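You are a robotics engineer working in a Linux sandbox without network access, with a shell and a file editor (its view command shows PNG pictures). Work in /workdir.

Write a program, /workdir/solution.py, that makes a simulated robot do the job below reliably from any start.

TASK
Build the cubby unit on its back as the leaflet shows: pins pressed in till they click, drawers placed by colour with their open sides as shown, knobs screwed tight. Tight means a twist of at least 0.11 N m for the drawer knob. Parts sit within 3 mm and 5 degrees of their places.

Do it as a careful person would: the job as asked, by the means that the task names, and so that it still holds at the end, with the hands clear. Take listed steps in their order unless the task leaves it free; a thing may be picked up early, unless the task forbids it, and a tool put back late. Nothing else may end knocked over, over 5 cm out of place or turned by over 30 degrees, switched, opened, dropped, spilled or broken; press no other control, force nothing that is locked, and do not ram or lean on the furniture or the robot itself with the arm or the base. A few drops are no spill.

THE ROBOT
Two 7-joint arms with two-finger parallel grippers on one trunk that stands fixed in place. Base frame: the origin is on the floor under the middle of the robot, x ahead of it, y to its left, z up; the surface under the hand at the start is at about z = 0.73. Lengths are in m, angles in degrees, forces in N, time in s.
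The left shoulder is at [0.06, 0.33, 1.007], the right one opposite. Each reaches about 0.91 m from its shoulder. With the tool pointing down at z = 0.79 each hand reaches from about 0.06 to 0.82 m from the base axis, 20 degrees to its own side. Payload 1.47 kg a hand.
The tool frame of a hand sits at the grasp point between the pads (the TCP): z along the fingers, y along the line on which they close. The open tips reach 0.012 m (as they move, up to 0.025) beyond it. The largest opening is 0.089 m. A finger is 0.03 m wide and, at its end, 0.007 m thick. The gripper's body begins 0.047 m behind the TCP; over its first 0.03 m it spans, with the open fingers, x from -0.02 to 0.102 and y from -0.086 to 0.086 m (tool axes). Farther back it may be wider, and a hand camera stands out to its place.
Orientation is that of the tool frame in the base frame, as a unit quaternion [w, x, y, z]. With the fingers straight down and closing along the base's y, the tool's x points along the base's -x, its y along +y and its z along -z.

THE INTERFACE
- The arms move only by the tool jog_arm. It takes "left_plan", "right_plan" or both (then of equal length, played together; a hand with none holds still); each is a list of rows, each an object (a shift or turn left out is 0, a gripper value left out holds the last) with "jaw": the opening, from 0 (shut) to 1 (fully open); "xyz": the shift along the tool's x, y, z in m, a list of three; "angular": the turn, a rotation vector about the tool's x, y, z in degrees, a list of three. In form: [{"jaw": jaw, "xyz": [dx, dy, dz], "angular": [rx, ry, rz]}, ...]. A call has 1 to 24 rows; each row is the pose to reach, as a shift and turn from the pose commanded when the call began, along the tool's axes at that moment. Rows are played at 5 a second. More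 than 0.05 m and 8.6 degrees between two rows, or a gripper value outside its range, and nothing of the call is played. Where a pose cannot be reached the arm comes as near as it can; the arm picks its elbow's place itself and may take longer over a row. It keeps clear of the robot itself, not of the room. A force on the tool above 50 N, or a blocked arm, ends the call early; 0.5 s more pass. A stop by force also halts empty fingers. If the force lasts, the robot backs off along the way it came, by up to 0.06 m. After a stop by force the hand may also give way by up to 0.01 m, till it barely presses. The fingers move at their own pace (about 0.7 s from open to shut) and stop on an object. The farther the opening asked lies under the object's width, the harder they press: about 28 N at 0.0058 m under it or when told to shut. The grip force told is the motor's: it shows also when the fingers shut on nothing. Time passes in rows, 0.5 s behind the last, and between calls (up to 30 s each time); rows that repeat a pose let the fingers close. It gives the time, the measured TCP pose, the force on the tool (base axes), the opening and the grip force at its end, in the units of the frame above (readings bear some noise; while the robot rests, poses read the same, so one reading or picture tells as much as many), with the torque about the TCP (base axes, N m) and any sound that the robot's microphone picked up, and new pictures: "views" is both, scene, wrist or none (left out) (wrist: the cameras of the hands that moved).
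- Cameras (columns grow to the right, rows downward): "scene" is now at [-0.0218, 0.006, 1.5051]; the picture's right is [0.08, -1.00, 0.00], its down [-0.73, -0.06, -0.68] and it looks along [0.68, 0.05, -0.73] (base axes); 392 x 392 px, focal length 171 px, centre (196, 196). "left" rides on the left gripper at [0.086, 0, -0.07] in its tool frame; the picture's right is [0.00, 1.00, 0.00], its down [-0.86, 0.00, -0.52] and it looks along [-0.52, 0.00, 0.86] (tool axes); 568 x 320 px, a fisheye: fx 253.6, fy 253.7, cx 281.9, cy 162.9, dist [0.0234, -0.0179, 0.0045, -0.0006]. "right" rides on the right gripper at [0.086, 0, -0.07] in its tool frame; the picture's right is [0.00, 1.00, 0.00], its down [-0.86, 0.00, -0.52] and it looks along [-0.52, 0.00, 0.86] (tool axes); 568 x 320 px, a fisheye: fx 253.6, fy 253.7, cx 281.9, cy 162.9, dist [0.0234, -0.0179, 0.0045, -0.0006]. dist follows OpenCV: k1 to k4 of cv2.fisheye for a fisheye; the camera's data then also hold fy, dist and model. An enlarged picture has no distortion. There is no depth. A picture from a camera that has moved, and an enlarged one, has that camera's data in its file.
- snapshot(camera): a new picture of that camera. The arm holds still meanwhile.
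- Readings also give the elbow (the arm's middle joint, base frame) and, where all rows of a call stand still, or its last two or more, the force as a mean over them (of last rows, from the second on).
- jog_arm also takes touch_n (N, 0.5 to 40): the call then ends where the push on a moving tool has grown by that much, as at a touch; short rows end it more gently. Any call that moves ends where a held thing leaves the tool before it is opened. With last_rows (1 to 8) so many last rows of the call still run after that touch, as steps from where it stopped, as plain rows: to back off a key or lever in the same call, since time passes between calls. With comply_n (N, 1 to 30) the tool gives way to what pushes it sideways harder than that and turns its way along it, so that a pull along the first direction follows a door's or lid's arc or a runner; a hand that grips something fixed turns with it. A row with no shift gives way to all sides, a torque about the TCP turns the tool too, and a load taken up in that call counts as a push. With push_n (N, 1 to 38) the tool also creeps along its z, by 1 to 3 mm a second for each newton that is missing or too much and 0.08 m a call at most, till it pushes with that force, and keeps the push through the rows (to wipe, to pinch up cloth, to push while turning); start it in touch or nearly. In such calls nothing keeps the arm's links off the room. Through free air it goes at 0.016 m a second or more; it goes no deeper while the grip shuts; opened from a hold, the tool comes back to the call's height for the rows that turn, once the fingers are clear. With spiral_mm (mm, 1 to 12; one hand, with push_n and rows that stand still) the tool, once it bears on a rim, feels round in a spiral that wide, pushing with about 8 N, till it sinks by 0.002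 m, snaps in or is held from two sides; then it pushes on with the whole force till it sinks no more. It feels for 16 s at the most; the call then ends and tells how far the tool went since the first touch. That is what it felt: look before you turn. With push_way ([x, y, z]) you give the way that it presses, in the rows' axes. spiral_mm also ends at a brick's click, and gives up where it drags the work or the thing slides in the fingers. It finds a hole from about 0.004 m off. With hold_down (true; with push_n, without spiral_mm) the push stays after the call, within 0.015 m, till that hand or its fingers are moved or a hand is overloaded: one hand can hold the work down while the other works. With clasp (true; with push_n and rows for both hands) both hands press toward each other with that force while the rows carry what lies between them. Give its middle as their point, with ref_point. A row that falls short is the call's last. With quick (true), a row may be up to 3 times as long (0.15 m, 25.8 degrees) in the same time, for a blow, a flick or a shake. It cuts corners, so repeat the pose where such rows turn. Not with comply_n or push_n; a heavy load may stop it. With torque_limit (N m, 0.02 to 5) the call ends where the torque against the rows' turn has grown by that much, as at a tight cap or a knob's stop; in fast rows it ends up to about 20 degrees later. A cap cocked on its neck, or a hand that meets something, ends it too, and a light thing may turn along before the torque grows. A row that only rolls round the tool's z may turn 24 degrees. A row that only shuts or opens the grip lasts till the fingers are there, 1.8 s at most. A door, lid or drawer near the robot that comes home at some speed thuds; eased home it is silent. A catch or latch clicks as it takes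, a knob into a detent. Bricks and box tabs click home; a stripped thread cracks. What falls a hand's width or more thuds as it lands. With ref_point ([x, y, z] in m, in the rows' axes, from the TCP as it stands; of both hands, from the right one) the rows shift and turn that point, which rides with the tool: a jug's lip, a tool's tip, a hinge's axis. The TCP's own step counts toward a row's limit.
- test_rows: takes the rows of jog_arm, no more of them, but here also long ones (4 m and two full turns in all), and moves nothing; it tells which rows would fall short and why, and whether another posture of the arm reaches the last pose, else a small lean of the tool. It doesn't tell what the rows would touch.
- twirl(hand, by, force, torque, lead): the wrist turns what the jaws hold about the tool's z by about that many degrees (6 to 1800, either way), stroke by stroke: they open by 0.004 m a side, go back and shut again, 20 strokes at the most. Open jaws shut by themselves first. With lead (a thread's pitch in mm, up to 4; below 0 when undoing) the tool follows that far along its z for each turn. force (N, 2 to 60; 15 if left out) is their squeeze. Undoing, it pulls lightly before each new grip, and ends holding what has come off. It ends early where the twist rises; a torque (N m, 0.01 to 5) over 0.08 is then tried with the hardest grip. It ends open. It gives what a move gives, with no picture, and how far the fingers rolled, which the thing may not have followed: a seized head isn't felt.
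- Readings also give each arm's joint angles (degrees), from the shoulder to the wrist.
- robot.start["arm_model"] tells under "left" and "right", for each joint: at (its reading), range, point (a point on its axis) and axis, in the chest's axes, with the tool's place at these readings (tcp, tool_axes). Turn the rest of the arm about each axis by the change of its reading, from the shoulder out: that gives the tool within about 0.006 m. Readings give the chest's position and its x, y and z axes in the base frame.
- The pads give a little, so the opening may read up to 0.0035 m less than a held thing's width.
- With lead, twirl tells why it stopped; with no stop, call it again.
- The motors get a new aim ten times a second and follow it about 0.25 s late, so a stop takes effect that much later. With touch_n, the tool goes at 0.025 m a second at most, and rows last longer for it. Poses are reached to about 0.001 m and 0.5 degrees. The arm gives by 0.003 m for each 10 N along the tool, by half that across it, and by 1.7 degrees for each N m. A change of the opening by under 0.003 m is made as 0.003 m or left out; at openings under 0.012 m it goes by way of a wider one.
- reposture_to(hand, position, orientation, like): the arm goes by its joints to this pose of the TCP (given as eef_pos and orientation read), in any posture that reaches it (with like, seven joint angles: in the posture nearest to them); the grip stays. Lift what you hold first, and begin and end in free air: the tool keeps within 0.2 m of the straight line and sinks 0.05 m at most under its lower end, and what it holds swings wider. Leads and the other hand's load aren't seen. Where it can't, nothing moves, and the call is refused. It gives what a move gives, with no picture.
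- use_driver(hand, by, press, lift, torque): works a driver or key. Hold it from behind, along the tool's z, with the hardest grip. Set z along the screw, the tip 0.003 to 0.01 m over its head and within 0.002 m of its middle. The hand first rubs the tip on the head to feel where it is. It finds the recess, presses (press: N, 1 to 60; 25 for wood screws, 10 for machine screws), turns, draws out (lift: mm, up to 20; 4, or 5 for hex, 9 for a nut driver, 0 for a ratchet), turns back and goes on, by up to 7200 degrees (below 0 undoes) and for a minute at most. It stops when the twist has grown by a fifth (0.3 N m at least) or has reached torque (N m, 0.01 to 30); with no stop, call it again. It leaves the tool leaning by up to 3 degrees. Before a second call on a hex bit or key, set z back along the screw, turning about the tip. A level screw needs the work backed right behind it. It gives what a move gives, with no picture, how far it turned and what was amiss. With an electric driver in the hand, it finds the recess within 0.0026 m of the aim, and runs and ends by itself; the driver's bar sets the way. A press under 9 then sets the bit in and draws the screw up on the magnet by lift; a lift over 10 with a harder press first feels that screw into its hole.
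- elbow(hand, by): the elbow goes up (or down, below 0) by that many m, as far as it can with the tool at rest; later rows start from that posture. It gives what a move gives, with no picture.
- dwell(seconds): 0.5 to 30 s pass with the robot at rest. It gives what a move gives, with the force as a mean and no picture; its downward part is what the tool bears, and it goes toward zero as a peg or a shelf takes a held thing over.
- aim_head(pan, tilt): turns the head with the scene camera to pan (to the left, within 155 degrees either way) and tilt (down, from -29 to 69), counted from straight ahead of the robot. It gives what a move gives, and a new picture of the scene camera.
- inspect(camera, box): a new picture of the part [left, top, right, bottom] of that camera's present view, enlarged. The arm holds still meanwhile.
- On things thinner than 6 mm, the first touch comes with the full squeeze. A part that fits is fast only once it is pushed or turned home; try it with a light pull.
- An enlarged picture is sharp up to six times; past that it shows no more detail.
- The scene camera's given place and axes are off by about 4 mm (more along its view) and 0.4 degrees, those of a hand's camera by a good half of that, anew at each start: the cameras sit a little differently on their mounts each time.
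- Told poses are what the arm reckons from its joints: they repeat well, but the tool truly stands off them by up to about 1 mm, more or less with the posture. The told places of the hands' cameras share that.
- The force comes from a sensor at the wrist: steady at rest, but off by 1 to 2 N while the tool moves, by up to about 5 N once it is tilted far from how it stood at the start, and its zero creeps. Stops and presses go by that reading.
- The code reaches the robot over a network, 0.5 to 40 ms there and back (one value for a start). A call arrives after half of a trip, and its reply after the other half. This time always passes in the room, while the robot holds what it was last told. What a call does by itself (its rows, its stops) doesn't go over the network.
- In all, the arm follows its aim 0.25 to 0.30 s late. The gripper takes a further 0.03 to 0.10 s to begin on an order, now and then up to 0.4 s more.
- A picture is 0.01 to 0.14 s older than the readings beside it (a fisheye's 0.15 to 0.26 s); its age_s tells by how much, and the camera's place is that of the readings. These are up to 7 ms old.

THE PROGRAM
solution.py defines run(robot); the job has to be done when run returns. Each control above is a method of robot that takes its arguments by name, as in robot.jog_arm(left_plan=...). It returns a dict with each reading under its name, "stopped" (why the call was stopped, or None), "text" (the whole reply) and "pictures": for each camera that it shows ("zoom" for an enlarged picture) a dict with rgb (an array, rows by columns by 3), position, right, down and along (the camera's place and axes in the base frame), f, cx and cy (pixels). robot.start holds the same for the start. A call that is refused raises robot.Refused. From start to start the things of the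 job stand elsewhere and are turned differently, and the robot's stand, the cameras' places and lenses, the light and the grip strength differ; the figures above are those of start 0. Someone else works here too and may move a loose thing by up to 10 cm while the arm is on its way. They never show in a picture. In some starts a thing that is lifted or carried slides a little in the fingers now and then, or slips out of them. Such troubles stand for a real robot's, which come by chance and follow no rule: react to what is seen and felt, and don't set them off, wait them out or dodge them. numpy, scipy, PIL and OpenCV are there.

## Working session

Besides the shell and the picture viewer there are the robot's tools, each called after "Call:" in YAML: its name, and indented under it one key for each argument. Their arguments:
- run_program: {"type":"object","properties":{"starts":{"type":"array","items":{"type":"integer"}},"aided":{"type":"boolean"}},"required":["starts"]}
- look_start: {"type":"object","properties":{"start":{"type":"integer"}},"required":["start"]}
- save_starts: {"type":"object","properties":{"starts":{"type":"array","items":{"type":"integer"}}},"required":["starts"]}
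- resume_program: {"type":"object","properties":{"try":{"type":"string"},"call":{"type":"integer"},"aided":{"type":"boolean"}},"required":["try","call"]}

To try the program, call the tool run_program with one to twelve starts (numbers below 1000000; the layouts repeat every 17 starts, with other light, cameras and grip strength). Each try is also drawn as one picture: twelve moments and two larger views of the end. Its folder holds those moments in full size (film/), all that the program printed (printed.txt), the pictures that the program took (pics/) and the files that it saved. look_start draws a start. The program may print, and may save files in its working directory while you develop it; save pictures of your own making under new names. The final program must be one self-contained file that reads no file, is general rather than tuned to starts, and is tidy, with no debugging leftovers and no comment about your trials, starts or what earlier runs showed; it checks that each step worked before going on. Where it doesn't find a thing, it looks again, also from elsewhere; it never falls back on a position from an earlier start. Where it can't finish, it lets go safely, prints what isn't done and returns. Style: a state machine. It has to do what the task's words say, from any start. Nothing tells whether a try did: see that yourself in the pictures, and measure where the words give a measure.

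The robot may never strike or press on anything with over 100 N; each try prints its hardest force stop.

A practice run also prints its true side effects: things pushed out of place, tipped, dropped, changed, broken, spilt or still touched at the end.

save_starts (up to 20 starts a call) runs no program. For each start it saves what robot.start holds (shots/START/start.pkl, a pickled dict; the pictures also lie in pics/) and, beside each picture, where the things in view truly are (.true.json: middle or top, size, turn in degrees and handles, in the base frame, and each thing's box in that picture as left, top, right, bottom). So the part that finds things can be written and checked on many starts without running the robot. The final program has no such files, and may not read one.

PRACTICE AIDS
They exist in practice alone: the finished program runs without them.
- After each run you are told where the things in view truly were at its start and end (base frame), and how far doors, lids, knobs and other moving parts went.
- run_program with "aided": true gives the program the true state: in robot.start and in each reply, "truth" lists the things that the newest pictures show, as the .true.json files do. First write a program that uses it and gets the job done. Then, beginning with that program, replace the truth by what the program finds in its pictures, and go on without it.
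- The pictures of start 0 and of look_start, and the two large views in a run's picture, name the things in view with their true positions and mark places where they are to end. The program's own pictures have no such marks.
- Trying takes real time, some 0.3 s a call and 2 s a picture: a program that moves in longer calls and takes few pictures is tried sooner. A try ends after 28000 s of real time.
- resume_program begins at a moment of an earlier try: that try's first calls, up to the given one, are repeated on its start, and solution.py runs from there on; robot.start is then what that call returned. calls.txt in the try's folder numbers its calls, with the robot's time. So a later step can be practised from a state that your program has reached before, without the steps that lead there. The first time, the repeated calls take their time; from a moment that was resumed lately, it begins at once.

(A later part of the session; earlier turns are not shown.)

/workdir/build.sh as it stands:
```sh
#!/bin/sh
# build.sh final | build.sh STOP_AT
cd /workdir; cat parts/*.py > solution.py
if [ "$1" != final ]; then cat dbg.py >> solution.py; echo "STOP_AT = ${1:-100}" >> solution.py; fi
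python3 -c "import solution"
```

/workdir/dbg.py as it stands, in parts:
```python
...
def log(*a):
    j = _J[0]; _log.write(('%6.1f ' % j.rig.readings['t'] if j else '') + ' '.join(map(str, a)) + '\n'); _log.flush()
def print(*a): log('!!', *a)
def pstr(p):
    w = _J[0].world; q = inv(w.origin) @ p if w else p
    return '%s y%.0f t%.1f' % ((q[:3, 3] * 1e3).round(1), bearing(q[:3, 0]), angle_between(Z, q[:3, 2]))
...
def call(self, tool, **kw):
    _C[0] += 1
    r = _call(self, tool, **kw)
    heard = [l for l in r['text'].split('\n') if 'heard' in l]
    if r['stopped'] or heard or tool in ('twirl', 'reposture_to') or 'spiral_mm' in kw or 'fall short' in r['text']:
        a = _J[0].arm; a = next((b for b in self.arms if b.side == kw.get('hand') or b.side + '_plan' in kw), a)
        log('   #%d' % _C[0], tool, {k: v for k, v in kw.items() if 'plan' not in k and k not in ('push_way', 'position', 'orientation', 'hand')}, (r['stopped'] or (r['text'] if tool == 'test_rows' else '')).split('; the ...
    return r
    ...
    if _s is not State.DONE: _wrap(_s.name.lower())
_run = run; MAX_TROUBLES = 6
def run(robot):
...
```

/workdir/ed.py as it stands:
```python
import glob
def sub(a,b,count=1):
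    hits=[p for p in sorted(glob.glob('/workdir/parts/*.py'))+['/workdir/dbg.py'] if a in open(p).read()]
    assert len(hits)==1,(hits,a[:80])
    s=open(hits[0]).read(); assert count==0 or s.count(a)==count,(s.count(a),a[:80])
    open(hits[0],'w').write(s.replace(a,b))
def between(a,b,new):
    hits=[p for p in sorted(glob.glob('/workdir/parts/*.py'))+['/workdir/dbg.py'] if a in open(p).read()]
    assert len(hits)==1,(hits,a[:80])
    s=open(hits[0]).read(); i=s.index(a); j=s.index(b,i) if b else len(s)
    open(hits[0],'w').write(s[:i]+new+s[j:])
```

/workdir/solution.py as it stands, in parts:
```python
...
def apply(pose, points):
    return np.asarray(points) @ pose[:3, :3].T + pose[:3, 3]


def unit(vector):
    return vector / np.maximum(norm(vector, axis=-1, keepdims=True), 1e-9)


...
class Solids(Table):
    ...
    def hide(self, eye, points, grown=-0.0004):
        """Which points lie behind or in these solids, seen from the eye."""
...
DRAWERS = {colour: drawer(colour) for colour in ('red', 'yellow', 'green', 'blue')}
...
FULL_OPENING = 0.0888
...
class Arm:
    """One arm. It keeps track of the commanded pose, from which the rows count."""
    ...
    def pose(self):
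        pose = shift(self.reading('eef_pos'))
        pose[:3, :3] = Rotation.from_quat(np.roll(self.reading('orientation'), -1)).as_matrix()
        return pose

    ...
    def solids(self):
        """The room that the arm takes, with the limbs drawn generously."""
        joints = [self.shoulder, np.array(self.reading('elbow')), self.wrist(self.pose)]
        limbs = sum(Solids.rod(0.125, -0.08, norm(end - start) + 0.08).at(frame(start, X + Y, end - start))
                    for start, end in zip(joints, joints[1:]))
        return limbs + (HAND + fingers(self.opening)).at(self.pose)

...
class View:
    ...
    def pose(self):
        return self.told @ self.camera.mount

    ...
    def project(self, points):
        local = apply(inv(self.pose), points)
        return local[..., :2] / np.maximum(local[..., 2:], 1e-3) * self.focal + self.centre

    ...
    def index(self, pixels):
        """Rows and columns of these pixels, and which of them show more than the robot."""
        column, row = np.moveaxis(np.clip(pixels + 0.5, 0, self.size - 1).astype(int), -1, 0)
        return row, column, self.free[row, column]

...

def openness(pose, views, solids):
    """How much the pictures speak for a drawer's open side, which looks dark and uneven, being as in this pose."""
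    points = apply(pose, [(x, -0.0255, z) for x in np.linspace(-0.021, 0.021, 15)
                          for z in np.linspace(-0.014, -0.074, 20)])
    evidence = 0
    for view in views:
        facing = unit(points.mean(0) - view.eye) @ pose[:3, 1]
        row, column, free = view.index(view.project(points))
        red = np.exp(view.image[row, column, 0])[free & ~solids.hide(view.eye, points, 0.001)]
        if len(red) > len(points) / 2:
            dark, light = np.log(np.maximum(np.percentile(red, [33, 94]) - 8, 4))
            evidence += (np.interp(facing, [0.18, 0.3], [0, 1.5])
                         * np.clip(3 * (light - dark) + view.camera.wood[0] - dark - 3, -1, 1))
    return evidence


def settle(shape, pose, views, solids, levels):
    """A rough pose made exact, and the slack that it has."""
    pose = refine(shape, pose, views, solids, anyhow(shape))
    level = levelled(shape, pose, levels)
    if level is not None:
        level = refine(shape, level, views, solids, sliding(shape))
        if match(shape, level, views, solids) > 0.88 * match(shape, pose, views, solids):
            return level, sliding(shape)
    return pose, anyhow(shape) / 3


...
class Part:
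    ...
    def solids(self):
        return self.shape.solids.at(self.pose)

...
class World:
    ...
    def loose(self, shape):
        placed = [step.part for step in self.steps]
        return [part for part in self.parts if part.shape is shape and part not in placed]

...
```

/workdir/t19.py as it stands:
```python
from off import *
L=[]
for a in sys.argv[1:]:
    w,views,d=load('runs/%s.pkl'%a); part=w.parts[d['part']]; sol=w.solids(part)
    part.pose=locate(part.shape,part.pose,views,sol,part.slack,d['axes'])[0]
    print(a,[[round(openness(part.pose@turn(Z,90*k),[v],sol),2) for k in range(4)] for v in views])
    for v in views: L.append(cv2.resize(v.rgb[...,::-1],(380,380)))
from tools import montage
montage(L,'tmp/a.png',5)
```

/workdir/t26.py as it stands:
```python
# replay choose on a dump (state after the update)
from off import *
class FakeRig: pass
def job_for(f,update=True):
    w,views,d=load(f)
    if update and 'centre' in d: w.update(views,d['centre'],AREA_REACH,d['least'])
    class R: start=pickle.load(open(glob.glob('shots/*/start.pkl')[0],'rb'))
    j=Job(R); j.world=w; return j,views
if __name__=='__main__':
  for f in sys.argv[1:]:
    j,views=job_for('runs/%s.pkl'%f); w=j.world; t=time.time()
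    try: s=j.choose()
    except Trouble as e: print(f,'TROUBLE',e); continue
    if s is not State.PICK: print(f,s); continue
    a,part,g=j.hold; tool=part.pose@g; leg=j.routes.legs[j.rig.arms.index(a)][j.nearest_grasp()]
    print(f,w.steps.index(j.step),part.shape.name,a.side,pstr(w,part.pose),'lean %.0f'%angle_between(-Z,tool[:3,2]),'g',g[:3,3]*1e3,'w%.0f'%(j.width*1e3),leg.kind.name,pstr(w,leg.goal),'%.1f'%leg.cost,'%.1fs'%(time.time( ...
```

View /workdir/tmp/a.png

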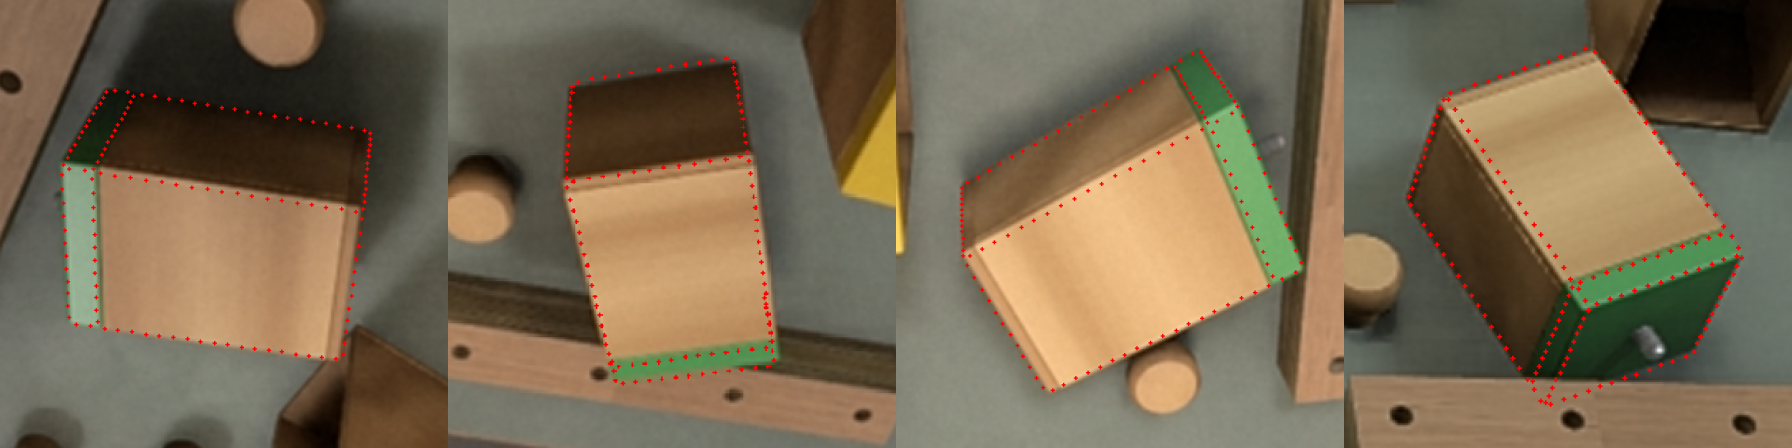

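```bash
cd /workdir; python - <<'E'
from ed import *
between('def openness(pose, views, solids):','def settle(','''def openness(pose, views, solids):
    """How much the pictures speak for a drawer's open side, across which inner corners show, being as in this pose."""
    evidence = 0
    for view in views:
        aside, facing, _ = unit(apply(pose, (0, -0.025, -0.04)) - view.eye) @ pose[:3, :3]
        half = 0.021 - 0.002 * abs(aside) / max(facing, 0.18)
        points = apply(pose, [(x, -0.0255, z) for z in np.linspace(-0.017, -0.068, 18)
                              for x in np.linspace(-half, half, 27)])
        row, column, free = view.index(view.project(points))
        in_sight = (free & ~solids.hide(view.eye, points, 0.001)).reshape(18, -1).all(1)
        lines = view.image[row, column, 0].reshape(18, -1)[in_sight]
        if len(lines) > 7:
            contrast = np.median(abs(lines[:, 2:] - lines[:, :-2]).max(1))
            evidence += np.interp(facing, [0.18, 0.3], [0, 1.5]) * np.interp(contrast, [0.08, 0.13, 0.2], [-1, 0, 1])
    return evidence


''')
s=open('dbg.py').read()
s=s.replace("_run = run; MAX_TROUBLES = 6","""DROPS = {}; _rng = []; _left = [None, None]
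_play = Arm.play
def play(self, poses, opening=None, **o):
    j = _J[0]
    if DROPS and j and j.holding and j.hold.arm is self and not o and opening is None and len(poses) > 2:
        if not _rng: _rng.append(np.random.default_rng(int(1e6 * abs(j.world.origin[0, 3])) % 100000))
        if _left[0] is not j.step:
            _left[:] = j.step, (int(_rng[0].choice([1, 2, 3, 3, 4, 5, 6, 7, 8, 9, 10, 12, 14, 16, 19])) if _rng[0].random() < DROPS.get(j.step.shape.name.split()[-1], 0) else 10 ** 6)
        if _left[1] < len(poses):
            k = _left[1]; _left[1] = 10 ** 6; poses = poses[:k + 2][:20]
            plan = self.plan(poses); rows = plan[self.side + '_plan']
            for r in rows[max(0, len(rows) - 3):]: r['jaw'] = (self.opening + .012) / FULL_OPENING
            r = self.rig.call('jog_arm', **plan); self.aim = self.pose; _play(self, [self.aim] * 2); r = _play(self, [self.aim], 0.0)
            log('  INJECTED DROP at', pstr(self.pose)); r['stopped'] = 'dropped'; return r
        _left[1] -= len(poses)
    return _play(self, poses, opening, **o)
Arm.play = play
_run = run; MAX_TROUBLES = 6""")
open('dbg.py','w').write(s)
E
python - <<'E'
from t26 import *
j,views=job_for('runs/021_start34/u098.pkl'); w=j.world
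p=w.loose(DRAWERS['green'])[0]; print(p.pose.round(2).tolist(),p.votes)
E
python t19.py 021_start31/c114 021_start31/c115 021_start31/c117
./build.sh 5; echo "DROPS = {'panel': .7, 'board': .7}; MAX_TROUBLES = 12" >> solution.py
```

```text
[[0.38, -0.0, -0.92, 0.46], [-0.92, -0.0, -0.38, -0.27], [-0.0, 1.0, -0.0, 0.77], [0.0, 0.0, 0.0, 1.0]] [ 0.  -1.6 -6.1 -1.5]
021_start31/c114 [[0.0, 0.0, 1.28, 0.0]]
021_start31/c115 [[0.0, 0.0, 1.5, 0.0], [-1.5, 0.0, 0.0, -0.83]]
021_start31/c117 [[1.5, 0.0, 0.0, 0.0], [0, 0, 0.0, -1.5]]
```

Call:
run_program:
  starts: [20,32,36,37,38,39]
  aided: true

```text
start 20: the program ran to its end; ended at 407 s after 282 calls; force stops 0; side effects: none; picture: runs/022_start20/film.png
truly, at the start (base frame, m): side panel middle [0.44, 0.22, 0.781], turned 0.0 degrees; side panel middle [0.5, 0.22, 0.781], turned 0.0 degrees; shelf board middle [0.56, 0.25, 0.777], turned -90.0 degrees; shelf board middle [0.62, 0.25, 0.777], turned -90.0 degrees; shelf board middle [0.68, 0.25, 0.777], turned -90.0 degrees; divider middle [0.43, 0.045, 0.781], turned 0.0 degrees; divider middle [0.43, -0.05, 0.781], turned 0.0 degrees; divider middle [0.43, -0.145, 0.781], turned 0.0 degrees; small red drawer middle [0.694, -0.385, 0.786], turned 94.0 degrees; small yellow drawer middle [0.58, -0.355, 0.786], turned -95.0 degrees; small blue drawer middle [0.653, -0.261, 0.786], turned -21.0 degrees; small green drawer middle [0.551, -0.269, 0.786], turned -172.0 degrees; drawer knob middle [0.495, -0.245, 0.753], turned -90.0 degrees; locking pin middle [0.385, -0.165, 0.766], turned 123.0 degrees; drawer knob middle [0.473, -0.302, 0.753], turned 162.0 degrees; locking pin middle [0.396, -0.309, 0.766], turned -47.0 degrees
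truly, at the end (base frame, m): side panel middle [0.591, 0.05, 0.785], turned 90.0 degrees; side panel middle [0.591, -0.15, 0.785], turned -90.0 degrees; shelf board middle [0.654, -0.05, 0.789], turned -90.0 degrees; shelf board middle [0.527, -0.049, 0.789], turned -90.0 degrees; shelf board middle [0.591, -0.05, 0.789], turned -90.0 degrees; divider middle [0.43, 0.045, 0.781], turned 0.0 degrees; divider middle [0.43, -0.05, 0.781], turned 0.0 degrees; divider middle [0.43, -0.145, 0.781], turned 0.0 degrees; small red drawer middle [0.694, -0.385, 0.786], turned 94.0 degrees; small yellow drawer middle [0.58, -0.355, 0.786], turned -95.0 degrees; small blue drawer middle [0.653, -0.261, 0.786], turned -21.0 degrees; small green drawer middle [0.551, -0.269, 0.786], turned -172.0 degrees; drawer knob middle [0.495, -0.245, 0.753], turned -90.0 degrees; locking pin middle [0.385, -0.165, 0.766], turned 123.0 degrees; drawer knob middle [0.473, -0.302, 0.753], turned 162.0 degrees; locking pin middle [0.396, -0.309, 0.766], turned -47.0 degrees
done 5 troubles 2

start 32: the program ran to its end; ended at 461 s after 330 calls; force stops 0; side effects: none; picture: runs/022_start32/film.png
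truly, at the start (base frame, m): side panel middle [0.44, 0.22, 0.781], turned 0.0 degrees; side panel middle [0.5, 0.22, 0.781], turned 0.0 degrees; shelf board middle [0.56, 0.25, 0.777], turned -90.0 degrees; shelf board middle [0.62, 0.25, 0.777], turned -90.0 degrees; shelf board middle [0.68, 0.25, 0.777], turned -90.0 degrees; divider middle [0.43, 0.045, 0.781], turned 0.0 degrees; divider middle [0.43, -0.05, 0.781], turned 0.0 degrees; divider middle [0.43, -0.145, 0.781], turned 0.0 degrees; small red drawer middle [0.716, -0.364, 0.786], turned 179.0 degrees; small yellow drawer middle [0.59, -0.397, 0.786], turned 14.0 degrees; small blue drawer middle [0.678, -0.251, 0.786], turned -2.0 degrees; small green drawer middle [0.558, -0.255, 0.786], turned 102.0 degrees; drawer knob middle [0.495, -0.245, 0.753], turned -90.0 degrees; locking pin middle [0.385, -0.233, 0.766], turned -46.0 degrees; drawer knob middle [0.495, -0.301, 0.753], turned -90.0 degrees; locking pin middle [0.378, -0.294, 0.766], turned -54.0 degrees
truly, at the end (base frame, m): side panel middle [0.59, 0.051, 0.785], turned 90.0 degrees; side panel middle [0.591, -0.149, 0.785], turned 90.0 degrees; shelf board middle [0.655, -0.049, 0.789], turned -90.0 degrees; shelf board middle [0.527, -0.05, 0.789], turned 90.0 degrees; shelf board middle [0.591, -0.05, 0.789], turned 90.0 degrees; divider middle [0.431, 0.098, 0.767], turned -2.0 degrees; divider middle [0.43, -0.05, 0.781], turned 0.0 degrees; divider middle [0.43, -0.145, 0.781], turned 0.0 degrees; small red drawer middle [0.716, -0.364, 0.786], turned 179.0 degrees; small yellow drawer middle [0.59, -0.397, 0.786], turned 14.0 degrees; small blue drawer middle [0.678, -0.251, 0.786], turned -2.0 degrees; small green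 drawer middle [0.558, -0.255, 0.786], turned 102.0 degrees; drawer knob middle [0.495, -0.245, 0.753], turned -90.0 degrees; locking pin middle [0.385, -0.233, 0.766], turned -46.0 degrees; drawer knob middle [0.495, -0.301, 0.753], turned -90.0 degrees; locking pin middle [0.378, -0.294, 0.766], turned -54.0 degrees
done 5 troubles 3

start 36: the program ran to its end; ended at 581 s after 418 calls; force stops 0; side effects: none; picture: runs/022_start36/film.png
truly, at the start (base frame, m): side panel middle [0.44, 0.27, 0.781], turned 0.0 degrees; side panel middle [0.5, 0.27, 0.781], turned 0.0 degrees; shelf board middle [0.56, 0.3, 0.777], turned -90.0 degrees; shelf board middle [0.62, 0.3, 0.777], turned -90.0 degrees; shelf board middle [0.68, 0.3, 0.777], turned -90.0 degrees; divider middle [0.43, 0.095, 0.781], turned 0.0 degrees; divider middle [0.43, 0.0, 0.781], turned 0.0 degrees; divider middle [0.43, -0.095, 0.781], turned 0.0 degrees; small red drawer middle [0.712, -0.313, 0.786], turned -153.0 degrees; small yellow drawer middle [0.623, -0.355, 0.786], turned -95.0 degrees; small blue drawer middle [0.682, -0.203, 0.786], turned 171.0 degrees; small green drawer middle [0.594, -0.248, 0.786], turned 83.0 degrees; drawer knob middle [0.495, -0.195, 0.753], turned -90.0 degrees; locking pin middle [0.418, -0.159, 0.766], turned -5.0 degrees; drawer knob middle [0.495, -0.251, 0.753], turned -90.0 degrees; locking pin middle [0.455, -0.25, 0.766], turned 37.0 degrees
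truly, at the end (base frame, m): side panel middle [0.591, -0.1, 0.785], turned 90.0 degrees; side panel middle [0.591, 0.1, 0.785], turned 90.0 degrees; shelf board middle [0.654, 0.0, 0.789], turned 90.0 degrees; shelf board middle [0.591, 0.0, 0.789], turned 90.0 degrees; shelf board middle [0.527, 0.0, 0.789], turned 90.0 degrees; divider middle [0.43, 0.095, 0.781], turned 0.0 degrees; divider middle [0.43, 0.0, 0.781], turned 0.0 degrees; divider middle [0.43, -0.095, 0.781], turned 0.0 degrees; small red drawer middle [0.712, -0.313, 0.786], turned -153.0 degrees; small yellow drawer middle [0.623, -0.355, 0.786], turned -95.0 degrees; small blue drawer middle [0.682, -0.203, 0.786], turned 171.0 degrees; small green drawer middle [0.594, -0.248, 0.786], turned 83.0 degrees; drawer knob middle [0.495, -0.195, 0.753], turned -90.0 degrees; locking pin middle [0.418, -0.159, 0.766], turned -5.0 degrees; drawer knob middle [0.495, -0.251, 0.753], turned -90.0 degrees; locking pin middle [0.455, -0.25, 0.766], turned 37.0 degrees
done 5 troubles 6

start 37: the program ran to its end; ended at 500 s after 353 calls; force stops 0; side effects: none; picture: runs/022_start37/film.png
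truly, at the start (base frame, m): side panel middle [0.44, 0.22, 0.781], turned 0.0 degrees; side panel middle [0.5, 0.22, 0.781], turned 0.0 degrees; shelf board middle [0.56, 0.25, 0.777], turned -90.0 degrees; shelf board middle [0.62, 0.25, 0.777], turned -90.0 degrees; shelf board middle [0.68, 0.25, 0.777], turned -90.0 degrees; divider middle [0.43, 0.045, 0.781], turned 0.0 degrees; divider middle [0.43, -0.05, 0.781], turned 0.0 degrees; divider middle [0.43, -0.145, 0.781], turned 0.0 degrees; small red drawer middle [0.694, -0.385, 0.786], turned 94.0 degrees; small yellow drawer middle [0.58, -0.355, 0.786], turned -95.0 degrees; small blue drawer middle [0.653, -0.261, 0.786], turned -21.0 degrees; small green drawer middle [0.551, -0.269, 0.786], turned -172.0 degrees; drawer knob middle [0.495, -0.245, 0.753], turned -90.0 degrees; locking pin middle [0.385, -0.165, 0.766], turned 123.0 degrees; drawer knob middle [0.473, -0.302, 0.753], turned 162.0 degrees; locking pin middle [0.396, -0.309, 0.766], turned -47.0 degrees
truly, at the end (base frame, m): side panel middle [0.59, -0.151, 0.785], turned -90.0 degrees; side panel middle [0.591, 0.049, 0.785], turned 90.0 degrees; shelf board middle [0.527, -0.051, 0.789], turned 90.0 degrees; shelf board middle [0.655, -0.051, 0.789], turned 90.0 degrees; shelf board middle [0.591, -0.051, 0.789], turned -90.0 degrees; divider middle [0.43, 0.045, 0.781], turned 0.0 degrees; divider middle [0.43, -0.05, 0.781], turned 0.0 degrees; divider middle [0.43, -0.145, 0.781], turned 0.0 degrees; small red drawer middle [0.694, -0.385, 0.786], turned 94.0 degrees; small yellow drawer middle [0.58, -0.355, 0.786], turned -95.0 degrees; small blue drawer middle [0.653, -0.261, 0.786], turned -21.0 degrees; small green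 drawer middle [0.551, -0.269, 0.786], turned -172.0 degrees; drawer knob middle [0.495, -0.245, 0.753], turned -90.0 degrees; locking pin middle [0.385, -0.165, 0.766], turned 123.0 degrees; drawer knob middle [0.473, -0.302, 0.753], turned 162.0 degrees; locking pin middle [0.396, -0.309, 0.766], turned -47.0 degrees
done 5 troubles 2

start 38: the program ran to its end; ended at 1219 s after 875 calls; force stops 0; side effects: none; picture: runs/022_start38/film.png
truly, at the start (base frame, m): side panel middle [0.39, 0.27, 0.781], turned 0.0 degrees; side panel middle [0.45, 0.27, 0.781], turned 0.0 degrees; shelf board middle [0.51, 0.3, 0.777], turned -90.0 degrees; shelf board middle [0.57, 0.3, 0.777], turned -90.0 degrees; shelf board middle [0.63, 0.3, 0.777], turned -90.0 degrees; divider middle [0.38, 0.095, 0.781], turned 0.0 degrees; divider middle [0.38, 0.0, 0.781], turned 0.0 degrees; divider middle [0.38, -0.095, 0.781], turned 0.0 degrees; small red drawer middle [0.612, -0.342, 0.786], turned -13.0 degrees; small yellow drawer middle [0.53, -0.305, 0.786], turned -95.0 degrees; small blue drawer middle [0.601, -0.199, 0.786], turned 20.0 degrees; small green drawer middle [0.506, -0.2, 0.786], turned 110.0 degrees; drawer knob middle [0.417, -0.203, 0.753], turned 107.0 degrees; locking pin middle [0.305, -0.226, 0.754], turned -83.0 degrees; drawer knob middle [0.445, -0.251, 0.753], turned -90.0 degrees; locking pin middle [0.339, -0.248, 0.766], turned 178.0 degrees
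truly, at the end (base frame, m): side panel middle [0.581, -0.162, 0.755], turned -89.0 degrees; side panel middle [0.54, -0.101, 0.785], turned -90.0 degrees; shelf board middle [0.62, -0.013, 0.789], turned 100.0 degrees; shelf board middle [0.57, 0.307, 0.777], turned -90.0 degrees; shelf board middle [0.688, 0.031, 0.746], turned -90.0 degrees; divider middle [0.38, 0.095, 0.781], turned 0.0 degrees; divider middle [0.38, 0.0, 0.781], turned 0.0 degrees; divider middle [0.38, -0.095, 0.781], turned 0.0 degrees; small red drawer middle [0.612, -0.342, 0.786], turned -13.0 degrees; small yellow drawer middle [0.53, -0.305, 0.786], turned -95.0 degrees; small blue drawer middle [0.603, -0.223, 0.786], turned 5.0 degrees; small green drawer middle [0.509, -0.234, 0.786], turned 94.0 degrees; drawer knob middle [0.417, -0.203, 0.753], turned 107.0 degrees; locking pin middle [0.305, -0.226, 0.754], turned -83.0 degrees; drawer knob middle [0.445, -0.251, 0.753], turned -90.0 degrees; locking pin middle [0.339, -0.248, 0.766], turned 178.0 degrees
done 1 troubles 12

start 39: the program ran to its end; ended at 586 s after 434 calls; force stops 0; side effects: none; picture: runs/022_start39/film.png
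truly, at the start (base frame, m): side panel middle [0.34, 0.32, 0.781], turned 0.0 degrees; side panel middle [0.4, 0.32, 0.781], turned 0.0 degrees; shelf board middle [0.46, 0.35, 0.777], turned -90.0 degrees; shelf board middle [0.52, 0.35, 0.777], turned -90.0 degrees; shelf board middle [0.58, 0.35, 0.777], turned -90.0 degrees; divider middle [0.33, 0.145, 0.781], turned 0.0 degrees; divider middle [0.33, 0.05, 0.781], turned 0.0 degrees; divider middle [0.33, -0.045, 0.781], turned 0.0 degrees; small red drawer middle [0.565, -0.276, 0.786], turned 99.0 degrees; small yellow drawer middle [0.482, -0.265, 0.786], turned -107.0 degrees; small blue drawer middle [0.595, -0.156, 0.786], turned -72.0 degrees; small green drawer middle [0.484, -0.136, 0.786], turned 147.0 degrees; drawer knob middle [0.42, -0.14, 0.753], turned -114.0 degrees; locking pin middle [0.291, -0.162, 0.766], turned 17.0 degrees; drawer knob middle [0.382, -0.196, 0.753], turned 50.0 degrees; locking pin middle [0.33, -0.193, 0.77], turned -90.0 degrees
truly, at the end (base frame, m): side panel middle [0.491, 0.15, 0.785], turned -90.0 degrees; side panel middle [0.491, -0.05, 0.785], turned 90.0 degrees; shelf board middle [0.427, 0.05, 0.789], turned 90.0 degrees; shelf board middle [0.555, 0.049, 0.789], turned -90.0 degrees; shelf board middle [0.491, 0.05, 0.789], turned 90.0 degrees; divider middle [0.31, 0.249, 0.781], turned 90.0 degrees; divider middle [0.369, 0.429, 0.781], turned 0.0 degrees; divider middle [0.33, -0.045, 0.781], turned 0.0 degrees; small red drawer middle [0.565, -0.276, 0.786], turned 99.0 degrees; small yellow drawer middle [0.482, -0.265, 0.786], turned -107.0 degrees; small blue drawer middle [0.595, -0.156, 0.786], turned -72.0 degrees; small green drawer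 middle [0.484, -0.136, 0.786], turned 147.0 degrees; drawer knob middle [0.42, -0.14, 0.753], turned -114.0 degrees; locking pin middle [0.291, -0.162, 0.766], turned 17.0 degrees; drawer knob middle [0.382, -0.196, 0.753], turned 50.0 degrees; locking pin middle [0.33, -0.193, 0.77], turned -90.0 degrees
done 5 troubles 4
```

```bash
cd /workdir; cat > lg.sh <<'E'
#!/bin/sh
# lg.sh RUN [from] [to]: short log
grep -v -E 'align|RECOVER|SURVEY|PICK #|FIT #|SET_DOWN #|HAND_OVER #|FASTEN #|reposture_to|held thing left the tool \[' runs/$1/log.txt | awk -v a=${2:-140} -v b=${3:-99999} '$1>a && $1<b' | sed -e 's/; the commanded pose.*//' -e 's/ cpu [0-9.]*//' -e 's/  */ /g' | grep -v -E 'confirm .* True 0\.[3-9][0-9]>' | cut -c1-${W:-150}
E
chmod +x lg.sh; ./lg.sh 022_start38
```

```text
 147.8 update [23, 24, 25, 26] [-30. 290. 20.] y-0 t0.0 missing {'divider': 3}
 147.8 + shelf board 0.68 [ 89.8 299.8 58. ] y90 t0.0 ERR[-0.3 0.1 0.2] ty-90.0 tt0
 147.8 + shelf board 0.66 [ 30. 299.8 58. ] y90 t0.0 ERR[-0. 0.1 0.2] ty-90.0 tt0
 147.8 + shelf board 0.63 [-29.9 300. 58. ] y-90 t0.0 ERR[0. 0.2 0.2] ty-90.0 tt0
 147.8 + side panel 0.61 [-90. 269.9 66. ] y90 t0.0 ERR[-0. -0. 0.2] ty0.0 tt0
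 147.8 + side panel 0.60 [-150.2 269.8 66. ] y90 t0.0 ERR[-0.2 -0.1 0.2] ty0.0 tt0
 168.5 update [27, 28, 29, 30] [-100. 0. 20.] y-0 t0.0 missing {}
 168.5 + divider 0.63 [-160.2 94.7 66. ] y91 t0.0 ERR[-0. -0.2 0.2] ty0.0 tt0
 168.5 + divider 0.62 [-160.3 -0.3 66. ] y90 t0.0 ERR[-0.1 -0.3 0.2] ty0.0 tt0
 168.5 + divider 0.61 [-160.2 -95.3 66. ] y-90 t0.0 ERR[ 0.1 -0.3 0.2] ty0.0 tt0
 168.5 STEP 0 side panel left [-150.2 269.8 66. ] y90 t0.0 lean 0 roll -80 g [ 0. 0. -15.1] w12 FIT 0.4
 182.5 leg FIT [ 0. -100. 70.] y180 t0.0 0.4
 185.5 #120 jog_arm {} ['heard: thud'] tcp [-75.1 86.1 153.8] w23.6
 188.2 INJECTED DROP at [-75.2 84.8 153.8] y-45 t179.9
 188.2 !! FIT: the left hand did not get there: dropped
 205.8 update [32, 33, 34, 35] [-75.2 84.8 20. ] y-0 t0.0 missing {'side panel': 1}
 230.1 update [36, 37, 38, 39] [-100. 0. 20.] y-0 t0.0 missing {}
 230.1 + side panel 0.36 [-107.9 167.2 -2.6] y115 t177.1 ERR[ 0.4 -0.2 6.5] ty25.0 tt3
 230.1 STEP 0 side panel left [-107.9 167.2 -2.6] y115 t177.1 lean 27 roll -29 g [-74.4 0. -54.1] w12 HAND_OVER 14.2
 244.1 leg HAND_OVER [-90.3 -35.1 325.8] y-80 t90.0 14.2
 257.4 leg FIT [ 0. -100. 70.] y-0 t0.0 1.1
 272.1 #185 jog_arm {'touch_n': 12} stopped in row 4 (right hand): touch [] tcp [ -11.9 -100. 66.7] w12.0
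 273.0 confirm side panel [47, 48] True 0.14>0.31 d [ 4.3 0.2 -12.2] rot 1.2 [ 3.7 -99.6 72.7] y-0 t1.2 ERR[ 0.2 0. -5.1] ty90.0 tt180
 287.1 #197 jog_arm {'touch_n': 28} stopped in row 12 (right hand): touch [] tcp [ 0.7 -99.2 94.7] w0.0
 289.0 STEP 1 side panel left [-90.1 269.3 65.9] y90 t0.0 lean 0 roll -81 g [ 0. 0. -15.1] w12 FIT 0.0
 304.3 leg FIT [ -0. 100. 70.] y180 t0.0 0.0
 307.7 INJECTED DROP at [-67.9 227.5 138.1] y-68 t179.8
 307.7 !! FIT: the left hand did not get there: dropped
 320.5 update [52, 53, 54, 55] [-67.8 227.5 19.9] y-0 t0.0 missing {}
 320.5 + side panel 0.53 [-153.8 268. 16.5] y88 t89.6 ERR[-0.4 0.3 0.5] ty-110.0 tt90
 320.5 STEP 1 side panel left [-153.8 268. 16.5] y88 t89.6 lean 0 roll -73 g [-64. -14.3 -35. ] w70 HAND_OVER 12.0
 335.5 leg HAND_OVER [-75.9 -26.9 343.3] y-166 t60.0 12.0
 349.7 leg FIT [ -0. 100. 70.] y180 t0.0 0.7
 365.9 #262 jog_arm {'touch_n': 12} stopped in row 6 (right hand): touch [] tcp [ -4.8 100.9 60.6] w12.0
 372.2 STEP 2 shelf board left [ 87.5 298.7 58. ] y90 t0.0 lean 0 roll -87 g [ 0. 0. -15.1] w12 FIT 0.0
 390.6 leg FIT [64. -0. 70.] y90 t0.0 0.0
 404.6 #292 jog_arm {'touch_n': 12} stopped in row 4 (left hand): touch [] tcp [65.1 -0.2 76.7] w12.0
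 414.8 #298 jog_arm {'touch_n': 12} stopped in row 5 (left hand): touch [] tcp [64.7 -0.3 74.3] w12.0
 425.3 #304 jog_arm {'touch_n': 12} stopped in row 4 (left hand): touch [] tcp [66.3 -2. 76.2] w12.0
 435.5 #310 jog_arm {'touch_n': 12} stopped in row 4 (left hand): touch [] tcp [64.7 -1.4 72.4] w12.0
 445.9 #316 jog_arm {'touch_n': 12} stopped in row 4 (left hand): touch [] tcp [64.6 -1.8 71.5] w12.0
 455.1 #321 jog_arm {'touch_n': 12} stopped in row 20 (left hand): touch [] tcp [64.5 -4. 73.5] w12.0
 464.4 #326 jog_arm {'touch_n': 12} stopped in row 20 (left hand): touch [] tcp [66.7 -2.1 74.2] w12.0
 471.2 #331 jog_arm {'touch_n': 12} stopped in row 10 (left hand): touch [] tcp [ 62.9 -4.8 109.2] w12.0
 472.6 confirm shelf board [84, 85] True 0.24>0.49 d [ 0.1 5.5 -0.5] rot 6.4 [ 63.4 3.3 145.6] y90 t6.3 ERR[ 0.4 0.7 -0.1] ty-90.0 tt6
 478.1 #339 jog_arm {'touch_n': 12} stopped in row 10 (left hand): touch [] tcp [ 65.7 -6.5 108.3] w12.0
 479.5 confirm shelf board [88, 89] True 0.22>0.45 d [-0.2 5. -0.1] rot 6.1 [ 65.4 3.1 145.6] y91 t6.0 ERR[-0.7 0.4 0. ] ty-90.0 tt6
 488.5 #348 jog_arm {'touch_n': 12} stopped in row 4 (left hand): touch [] tcp [63.7 -4.8 67.9] w12.0
 491.4 !! FIT: the shelf board does not go in
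 493.2 leg FIT [64. 0. 70.] y-90 t0.0 0.3
 501.3 INJECTED DROP at [ 63.3 -2.8 162.9] y-46 t171.3
 501.3 !! FIT: the left hand did not get there: dropped
 525.0 update [92, 93, 94, 95] [63.4 -2.8 20. ] y1 t0.0 missing {}
 525.0 + shelf board 0.63 [182.8 33.8 -18.1] y-89 t105.8 ERR[ 1. 0.7 -0.5] ty-90.0 tt107
 525.0 STEP 2 shelf board left [-32.4 300.3 57.9] y-89 t0.0 lean 0 roll 94 g [ 0. 0. -15.1] w12 FIT 0.0
 536.9 leg FIT [64. 0. 70.] y90 t0.0 0.0
 554.4 #392 jog_arm {'touch_n': 12} stopped in row 4 (left hand): touch [] tcp [64.7 0.5 84.7] w12.0
 563.5 #397 jog_arm {'touch_n': 12} stopped in row 20 (left hand): touch [] tcp [64.1 0.2 84.5] w12.0
 573.8 #403 jog_arm {'touch_n': 12} stopped in row 5 (left hand): touch [] tcp [65.2 0. 80. ] w12.0
 583.0 #408 jog_arm {'touch_n': 12} stopped in row 20 (left hand): touch [] tcp [63.3 -1.2 82.2] w12.0
 594.8 #414 jog_arm {'touch_n': 12} stopped in row 4 (left hand): touch [] tcp [65.9 -1.5 83.7] w12.0
 601.5 #419 jog_arm {'touch_n': 12} stopped in row 10 (left hand): touch [] tcp [ 64.9 -3.6 119.1] w12.0
 602.9 confirm shelf board [109, 110] True 0.27>0.46 d [-1.5 3.4 0.1] rot 6.8 [ 62.5 3.2 145.6] y90 t6.6 ERR[-0.8 -0.4 1. ] ty89.0 tt7
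 611.8 #428 jog_arm {'touch_n': 12} stopped in row 4 (left hand): touch [] tcp [65.5 -3.5 81.4] w12.0
 620.1 #436 jog_arm {'touch_n': 12} stopped in row 10 (left hand): touch [] tcp [ 63.1 -6.7 117.3] w12.0
 621.5 confirm shelf board [117, 118] True 0.19>0.50 d [-0.1 4.4 -0.1] rot 6.7 [ 62.4 2.6 145.4] y90 t6.9 ERR[-0.4 -0. -0.1] ty89.0 tt7
 627.0 #444 jog_arm {'touch_n': 12} stopped in row 10 (left hand): touch [] tcp [ 66.1 -9.9 116.4] w12.0
 628.4 confirm shelf board [121, 122] True 0.22>0.50 d [0.3 3.9 0.3] rot 6.5 [ 64.7 1.1 146. ] y90 t6.4 ERR[-0.2 0.4 0.5] ty90.0 tt6
 637.5 #453 jog_arm {'touch_n': 12} stopped in row 5 (left hand): touch [] tcp [64.4 -6. 69. ] w12.0
 640.6 !! FIT: the shelf board does not go in
 642.0 leg FIT [64. 0. 70.] y-90 t0.0 0.3
 656.6 confirm shelf board [125, 126] True 0.22>0.45 d [-4.3 -8.4 3.7] rot 5.4 [ 59.2 -8.1 172.7] y-91 t5.3 ERR[-4. -4.3 4.2] ty-91.0 tt6
 663.3 #469 jog_arm {'touch_n': 12} stopped in row 15 (left hand): touch [] tcp [68.9 16.1 95.2] w12.0
 665.3 confirm shelf board [129, 130] True 0.19>0.36 d [ 0.8 12.1 -1.7] rot 13.5 [ 64.8 11.2 143.6] y-89 t13.5 ERR[-2.5 -1.3 2.8] ty-89.0 tt14
 672.1 #477 jog_arm {'touch_n': 12} stopped in row 16 (left hand): touch [] tcp [64.7 6.4 96. ] w12.0
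 674.1 confirm shelf board [133, 134] True 0.19>0.49 d [ 0.2 10.8 -2.7] rot 14.8 [ 65.4 11.6 142.3] y-91 t14.8 ERR[ 0.2 1.3 -2.2] ty-91.0 tt14
 681.2 #485 jog_arm {'touch_n': 12} stopped in row 17 (left hand): touch [] tcp [65.7 0.2 95.7] w12.0
 683.4 confirm shelf board [137, 138] True 0.22>0.52 d [0.2 9. 0.4] rot 14.1 [ 64.4 8.7 145.8] y-89 t13.8 ERR[ 0.1 0.7 -0.9] ty-90.0 tt14
 690.3 #493 jog_arm {'touch_n': 12} stopped in row 16 (left hand): touch [] tcp [63.2 -5.3 94.2] w12.0
 692.5 confirm shelf board [141, 142] True 0.24>0.53 d [0.2 9.4 0.4] rot 14.4 [ 61.5 8.4 145.7] y-91 t14.5 ERR[-0.1 1.1 0.1] ty-91.0 tt14
 700.0 #501 jog_arm {'touch_n': 12} stopped in row 16 (left hand): touch [] tcp [64.4 -8.2 92.3] w12.0
 702.4 confirm shelf board [145, 146] True 0.25>0.55 d [-0.2 9. 0.9] rot 14.0 [ 63.7 9.8 146.1] y-90 t13.9 ERR[ 0.3 -0.5 0.5] ty-90.0 tt14
 704.5 !! FIT: the left hand did not get there: it fell short
 706.1 leg FIT [64. 0. 70.] y90 t0.0 1.1
 709.5 #510 test_rows {} left hand would fall short: row 1 (row 1: the arm is stretched; short by 0.018 m and 0.0 degrees; another posture of the arm 
 718.8 !! FIT: the left hand did not get there: it fell short
 720.0 leg FIT [64. 0. 70.] y90 t0.0 1.1
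 732.3 #526 jog_arm {'touch_n': 12} stopped in row 6 (left hand): touch [] tcp [64. 9.7 58.9] w12.0
 743.7 #532 jog_arm {'touch_n': 12} stopped in row 7 (left hand): touch [] tcp [64.9 9.6 55.9] w12.0
 757.7 #541 jog_arm {'touch_n': 28} stopped in row 14 (left hand): touch [] tcp [ 69.2 -0.5 101.6] w0.0
 768.8 !! FASTEN: the shelf board did not go home
 790.2 confirm side panel [151, 152, 153, 154] False 0.10>0.10 d [0. 0. 0.] rot 0.0 [ -0. -100. 70.] y-0 t0.0 
 790.2 confirm side panel [151, 152, 153, 154] False 0.16>0.16 d [0. 0. 0.] rot 0.0 [ -0. 100. 70.] y-0 t0.0 
 790.2 update [151, 152, 153, 154] [64.2 -0.3 19.9] y0 t0.0 missing {'side panel': 2}
 790.2 !! CHOOSE: there is no side panel that a hand can take
 811.4 confirm green drawer [155, 156, 157, 158] True 0.09>0.31 d [ 4.5 -11.3 -0. ] rot 0.0 [ -29.7 -211.1 67.9] y103 t0.0 ERR[0.4 3. 0.7] ty92.0 tt0 
 811.4 update [155, 156, 157, 158] [-130. -290. 20.] y0 t0.0 missing {'side panel': 2}
 829.6 confirm blue drawer [159, 160, 161, 162] True 0.20>0.64 d [ 1.4 -10.7 -0. ] rot 0.0 [ 62.2 -209.5 68. ] y13 t0.0 ERR[ 1.3 -0.5 0.7] ty12.0 tt0 
 829.6 update [159, 160, 161, 162] [ 90. -290. 20.] y0 t0.0 missing {'side panel': 2}
 847.2 update [163, 164, 165, 166] [-30. 290. 20.] y0 t0.0 missing {'side panel': 1}
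 847.2 + side panel 0.50 [ -1.7 179. -4.2] y2 t101.5 ERR[-0.3 0.6 1. ] ty-90.0 tt102
 868.5 update [167, 168, 169, 170] [-100. 0. 20.] y0 t0.0 missing {}
 868.5 + side panel 0.43 [ 3.1 -109.4 9.6] y0 t79.0 ERR[-0.6 0.5 0.5] ty-90.0 tt78
 868.5 STEP 0 side panel left [ -1.7 179. -4.2] y2 t101.5 lean 11 roll 20 g [-64. -14.3 -35. ] w70 HAND_OVER 11.7
 881.2 leg HAND_OVER [-65.1 -15.1 343.1] y-136 t60.0 11.7
 885.1 INJECTED DROP at [-63.2 135.4 140. ] y-12 t164.9
 885.1 !! HAND_OVER: the left hand did not get there: dropped
 904.0 update [172, 173, 174, 175] [-63.2 135.3 19.7] y0 t0.0 missing {}
 904.0 + side panel 0.55 [ -0.8 173.8 -3. ] y9 t101.0 ERR[-0.7 3.7 0.3] ty-90.0 tt101
 904.0 STEP 0 side panel left [ -0.8 173.8 -3. ] y9 t101.0 lean 11 roll 29 g [-64. -14.3 -35. ] w70 HAND_OVER 11.7
 918.1 leg HAND_OVER [-65.1 -15.1 343.1] y-136 t60.0 11.7
 935.6 leg FIT [ -0. -100. 70.] y180 t0.0 0.3
 948.5 confirm side panel [181, 182] True 0.10>0.11 d [-0.4 0. -0.4] rot 0.6 [ -0.3 -99.3 108.5] y-180 t0.5 ERR[-1.7 0.1 -1. ] ty-90.0 tt27
 952.6 #681 jog_arm {'touch_n': 12} stopped in row 6 (right hand): touch [] tcp [ -3.7 -100.4 56.9] w12.0
 966.6 #690 jog_arm {'touch_n': 28} stopped in row 12 (right hand): touch [] tcp [ -0.2 -98.8 94.6] w0.0
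 968.6 STEP 1 blue drawer right [ 63.5 -209.3 68. ] y13 t0.0 lean 15 roll 98 g [ 0. -4.7 8.1] w53 SET_DOWN 6.8
 973.5 confirm blue drawer [185] False 0.09>0.09 d [0. 0. 0.] rot 0.0 [ 63.5 -209.3 68. ] y13 t0.0 ERR[ 0.3 13.5 0.7] ty5.0 tt0 [0.0, -5.75, -6.04, -6
 973.5 !! PICK: the blue drawer is not where it was
 985.6 confirm green drawer [186, 187, 188, 189] True 0.14>0.39 d [ -2.6 -15.5 0. ] rot 0.0 [ -29.9 -229.3 68. ] y94 t0.0 ERR[0.8 4.4 0.7] ty94.0 tt0 
 985.6 confirm side panel [186, 187, 188, 189] False 0.07>0.07 d [0. 0. 0.] rot 0.0 [ 4.5 -109.1 9.6] y0 t79.0 
 985.6 update [186, 187, 188, 189] [ 68.9 -232.6 20. ] y0 t0.0 missing {'side panel': 1}
 985.6 + blue drawer 0.61 [ 64. -222.6 68.2] y5 t0.0 ERR[0.7 0.2 0.9] ty5.0 tt0
1007.9 update [190, 191, 192, 193] [ 90. -290. 20.] y0 t0.0 missing {'side panel': 1}
1028.7 update [194, 195, 196, 197] [-130. -290. 20.] y0 t0.0 missing {'side panel': 1}
1049.0 update [198, 199, 200, 201] [ 130. -440. 20.] y0 t0.0 missing {'side panel': 1}
1066.2 update [202, 203, 204, 205] [-160. -200. 20.] y0 t0.0 missing {'side panel': 1}
1086.0 confirm shelf board [206, 207, 208, 209] False 0.19>0.19 d [0. 0. 0.] rot 0.0 [68.4 -8.4 76.6] y91 t2.4 ERR[-11.9 5.8 7. ] ty100.0 tt0
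1086.0 update [206, 207, 208, 209] [130. 0. 20.] y0 t0.0 missing {'side panel': 1}
1086.0 + shelf board 0.54 [ 81.1 -12.2 70. ] y-80 t0.0 ERR[0.9 0.5 0.4] ty100.0 tt0
1106.8 update [210, 211, 212, 213] [-140. -400. 20.] y0 t0.0 missing {'side panel': 1}
1125.3 update [214, 215, 216, 217] [-100. -0. 20.] y0 t0.0 missing {'side panel': 1}
1145.7 update [218, 219, 220, 221] [ 0. -580. 20.] y0 t0.0 missing {'side panel': 1}
1162.4 update [222, 223, 224, 225] [-30. 290. 20.] y0 t0.0 missing {'side panel': 1}
1182.3 update [226, 227, 228, 229] [130. 300. 20.] y0 t0.0 missing {'side panel': 1}
1199.2 update [230, 231, 232, 233] [-170. 300. 20.] y0 t0.0 missing {'side panel': 1}
1218.9 update [234, 235, 236, 237] [ 0. 500. 20.] y0 t0.0 missing {'side panel': 1}
1218.9 !! CHOOSE: there is no side panel that a hand can take
1218.9 FINISH #875
1218.9 !! Not done: side panel, shelf board, shelf board, shelf board, locking pin, locking pin, locking pin, locking pin, divider, divider, divider, 
```

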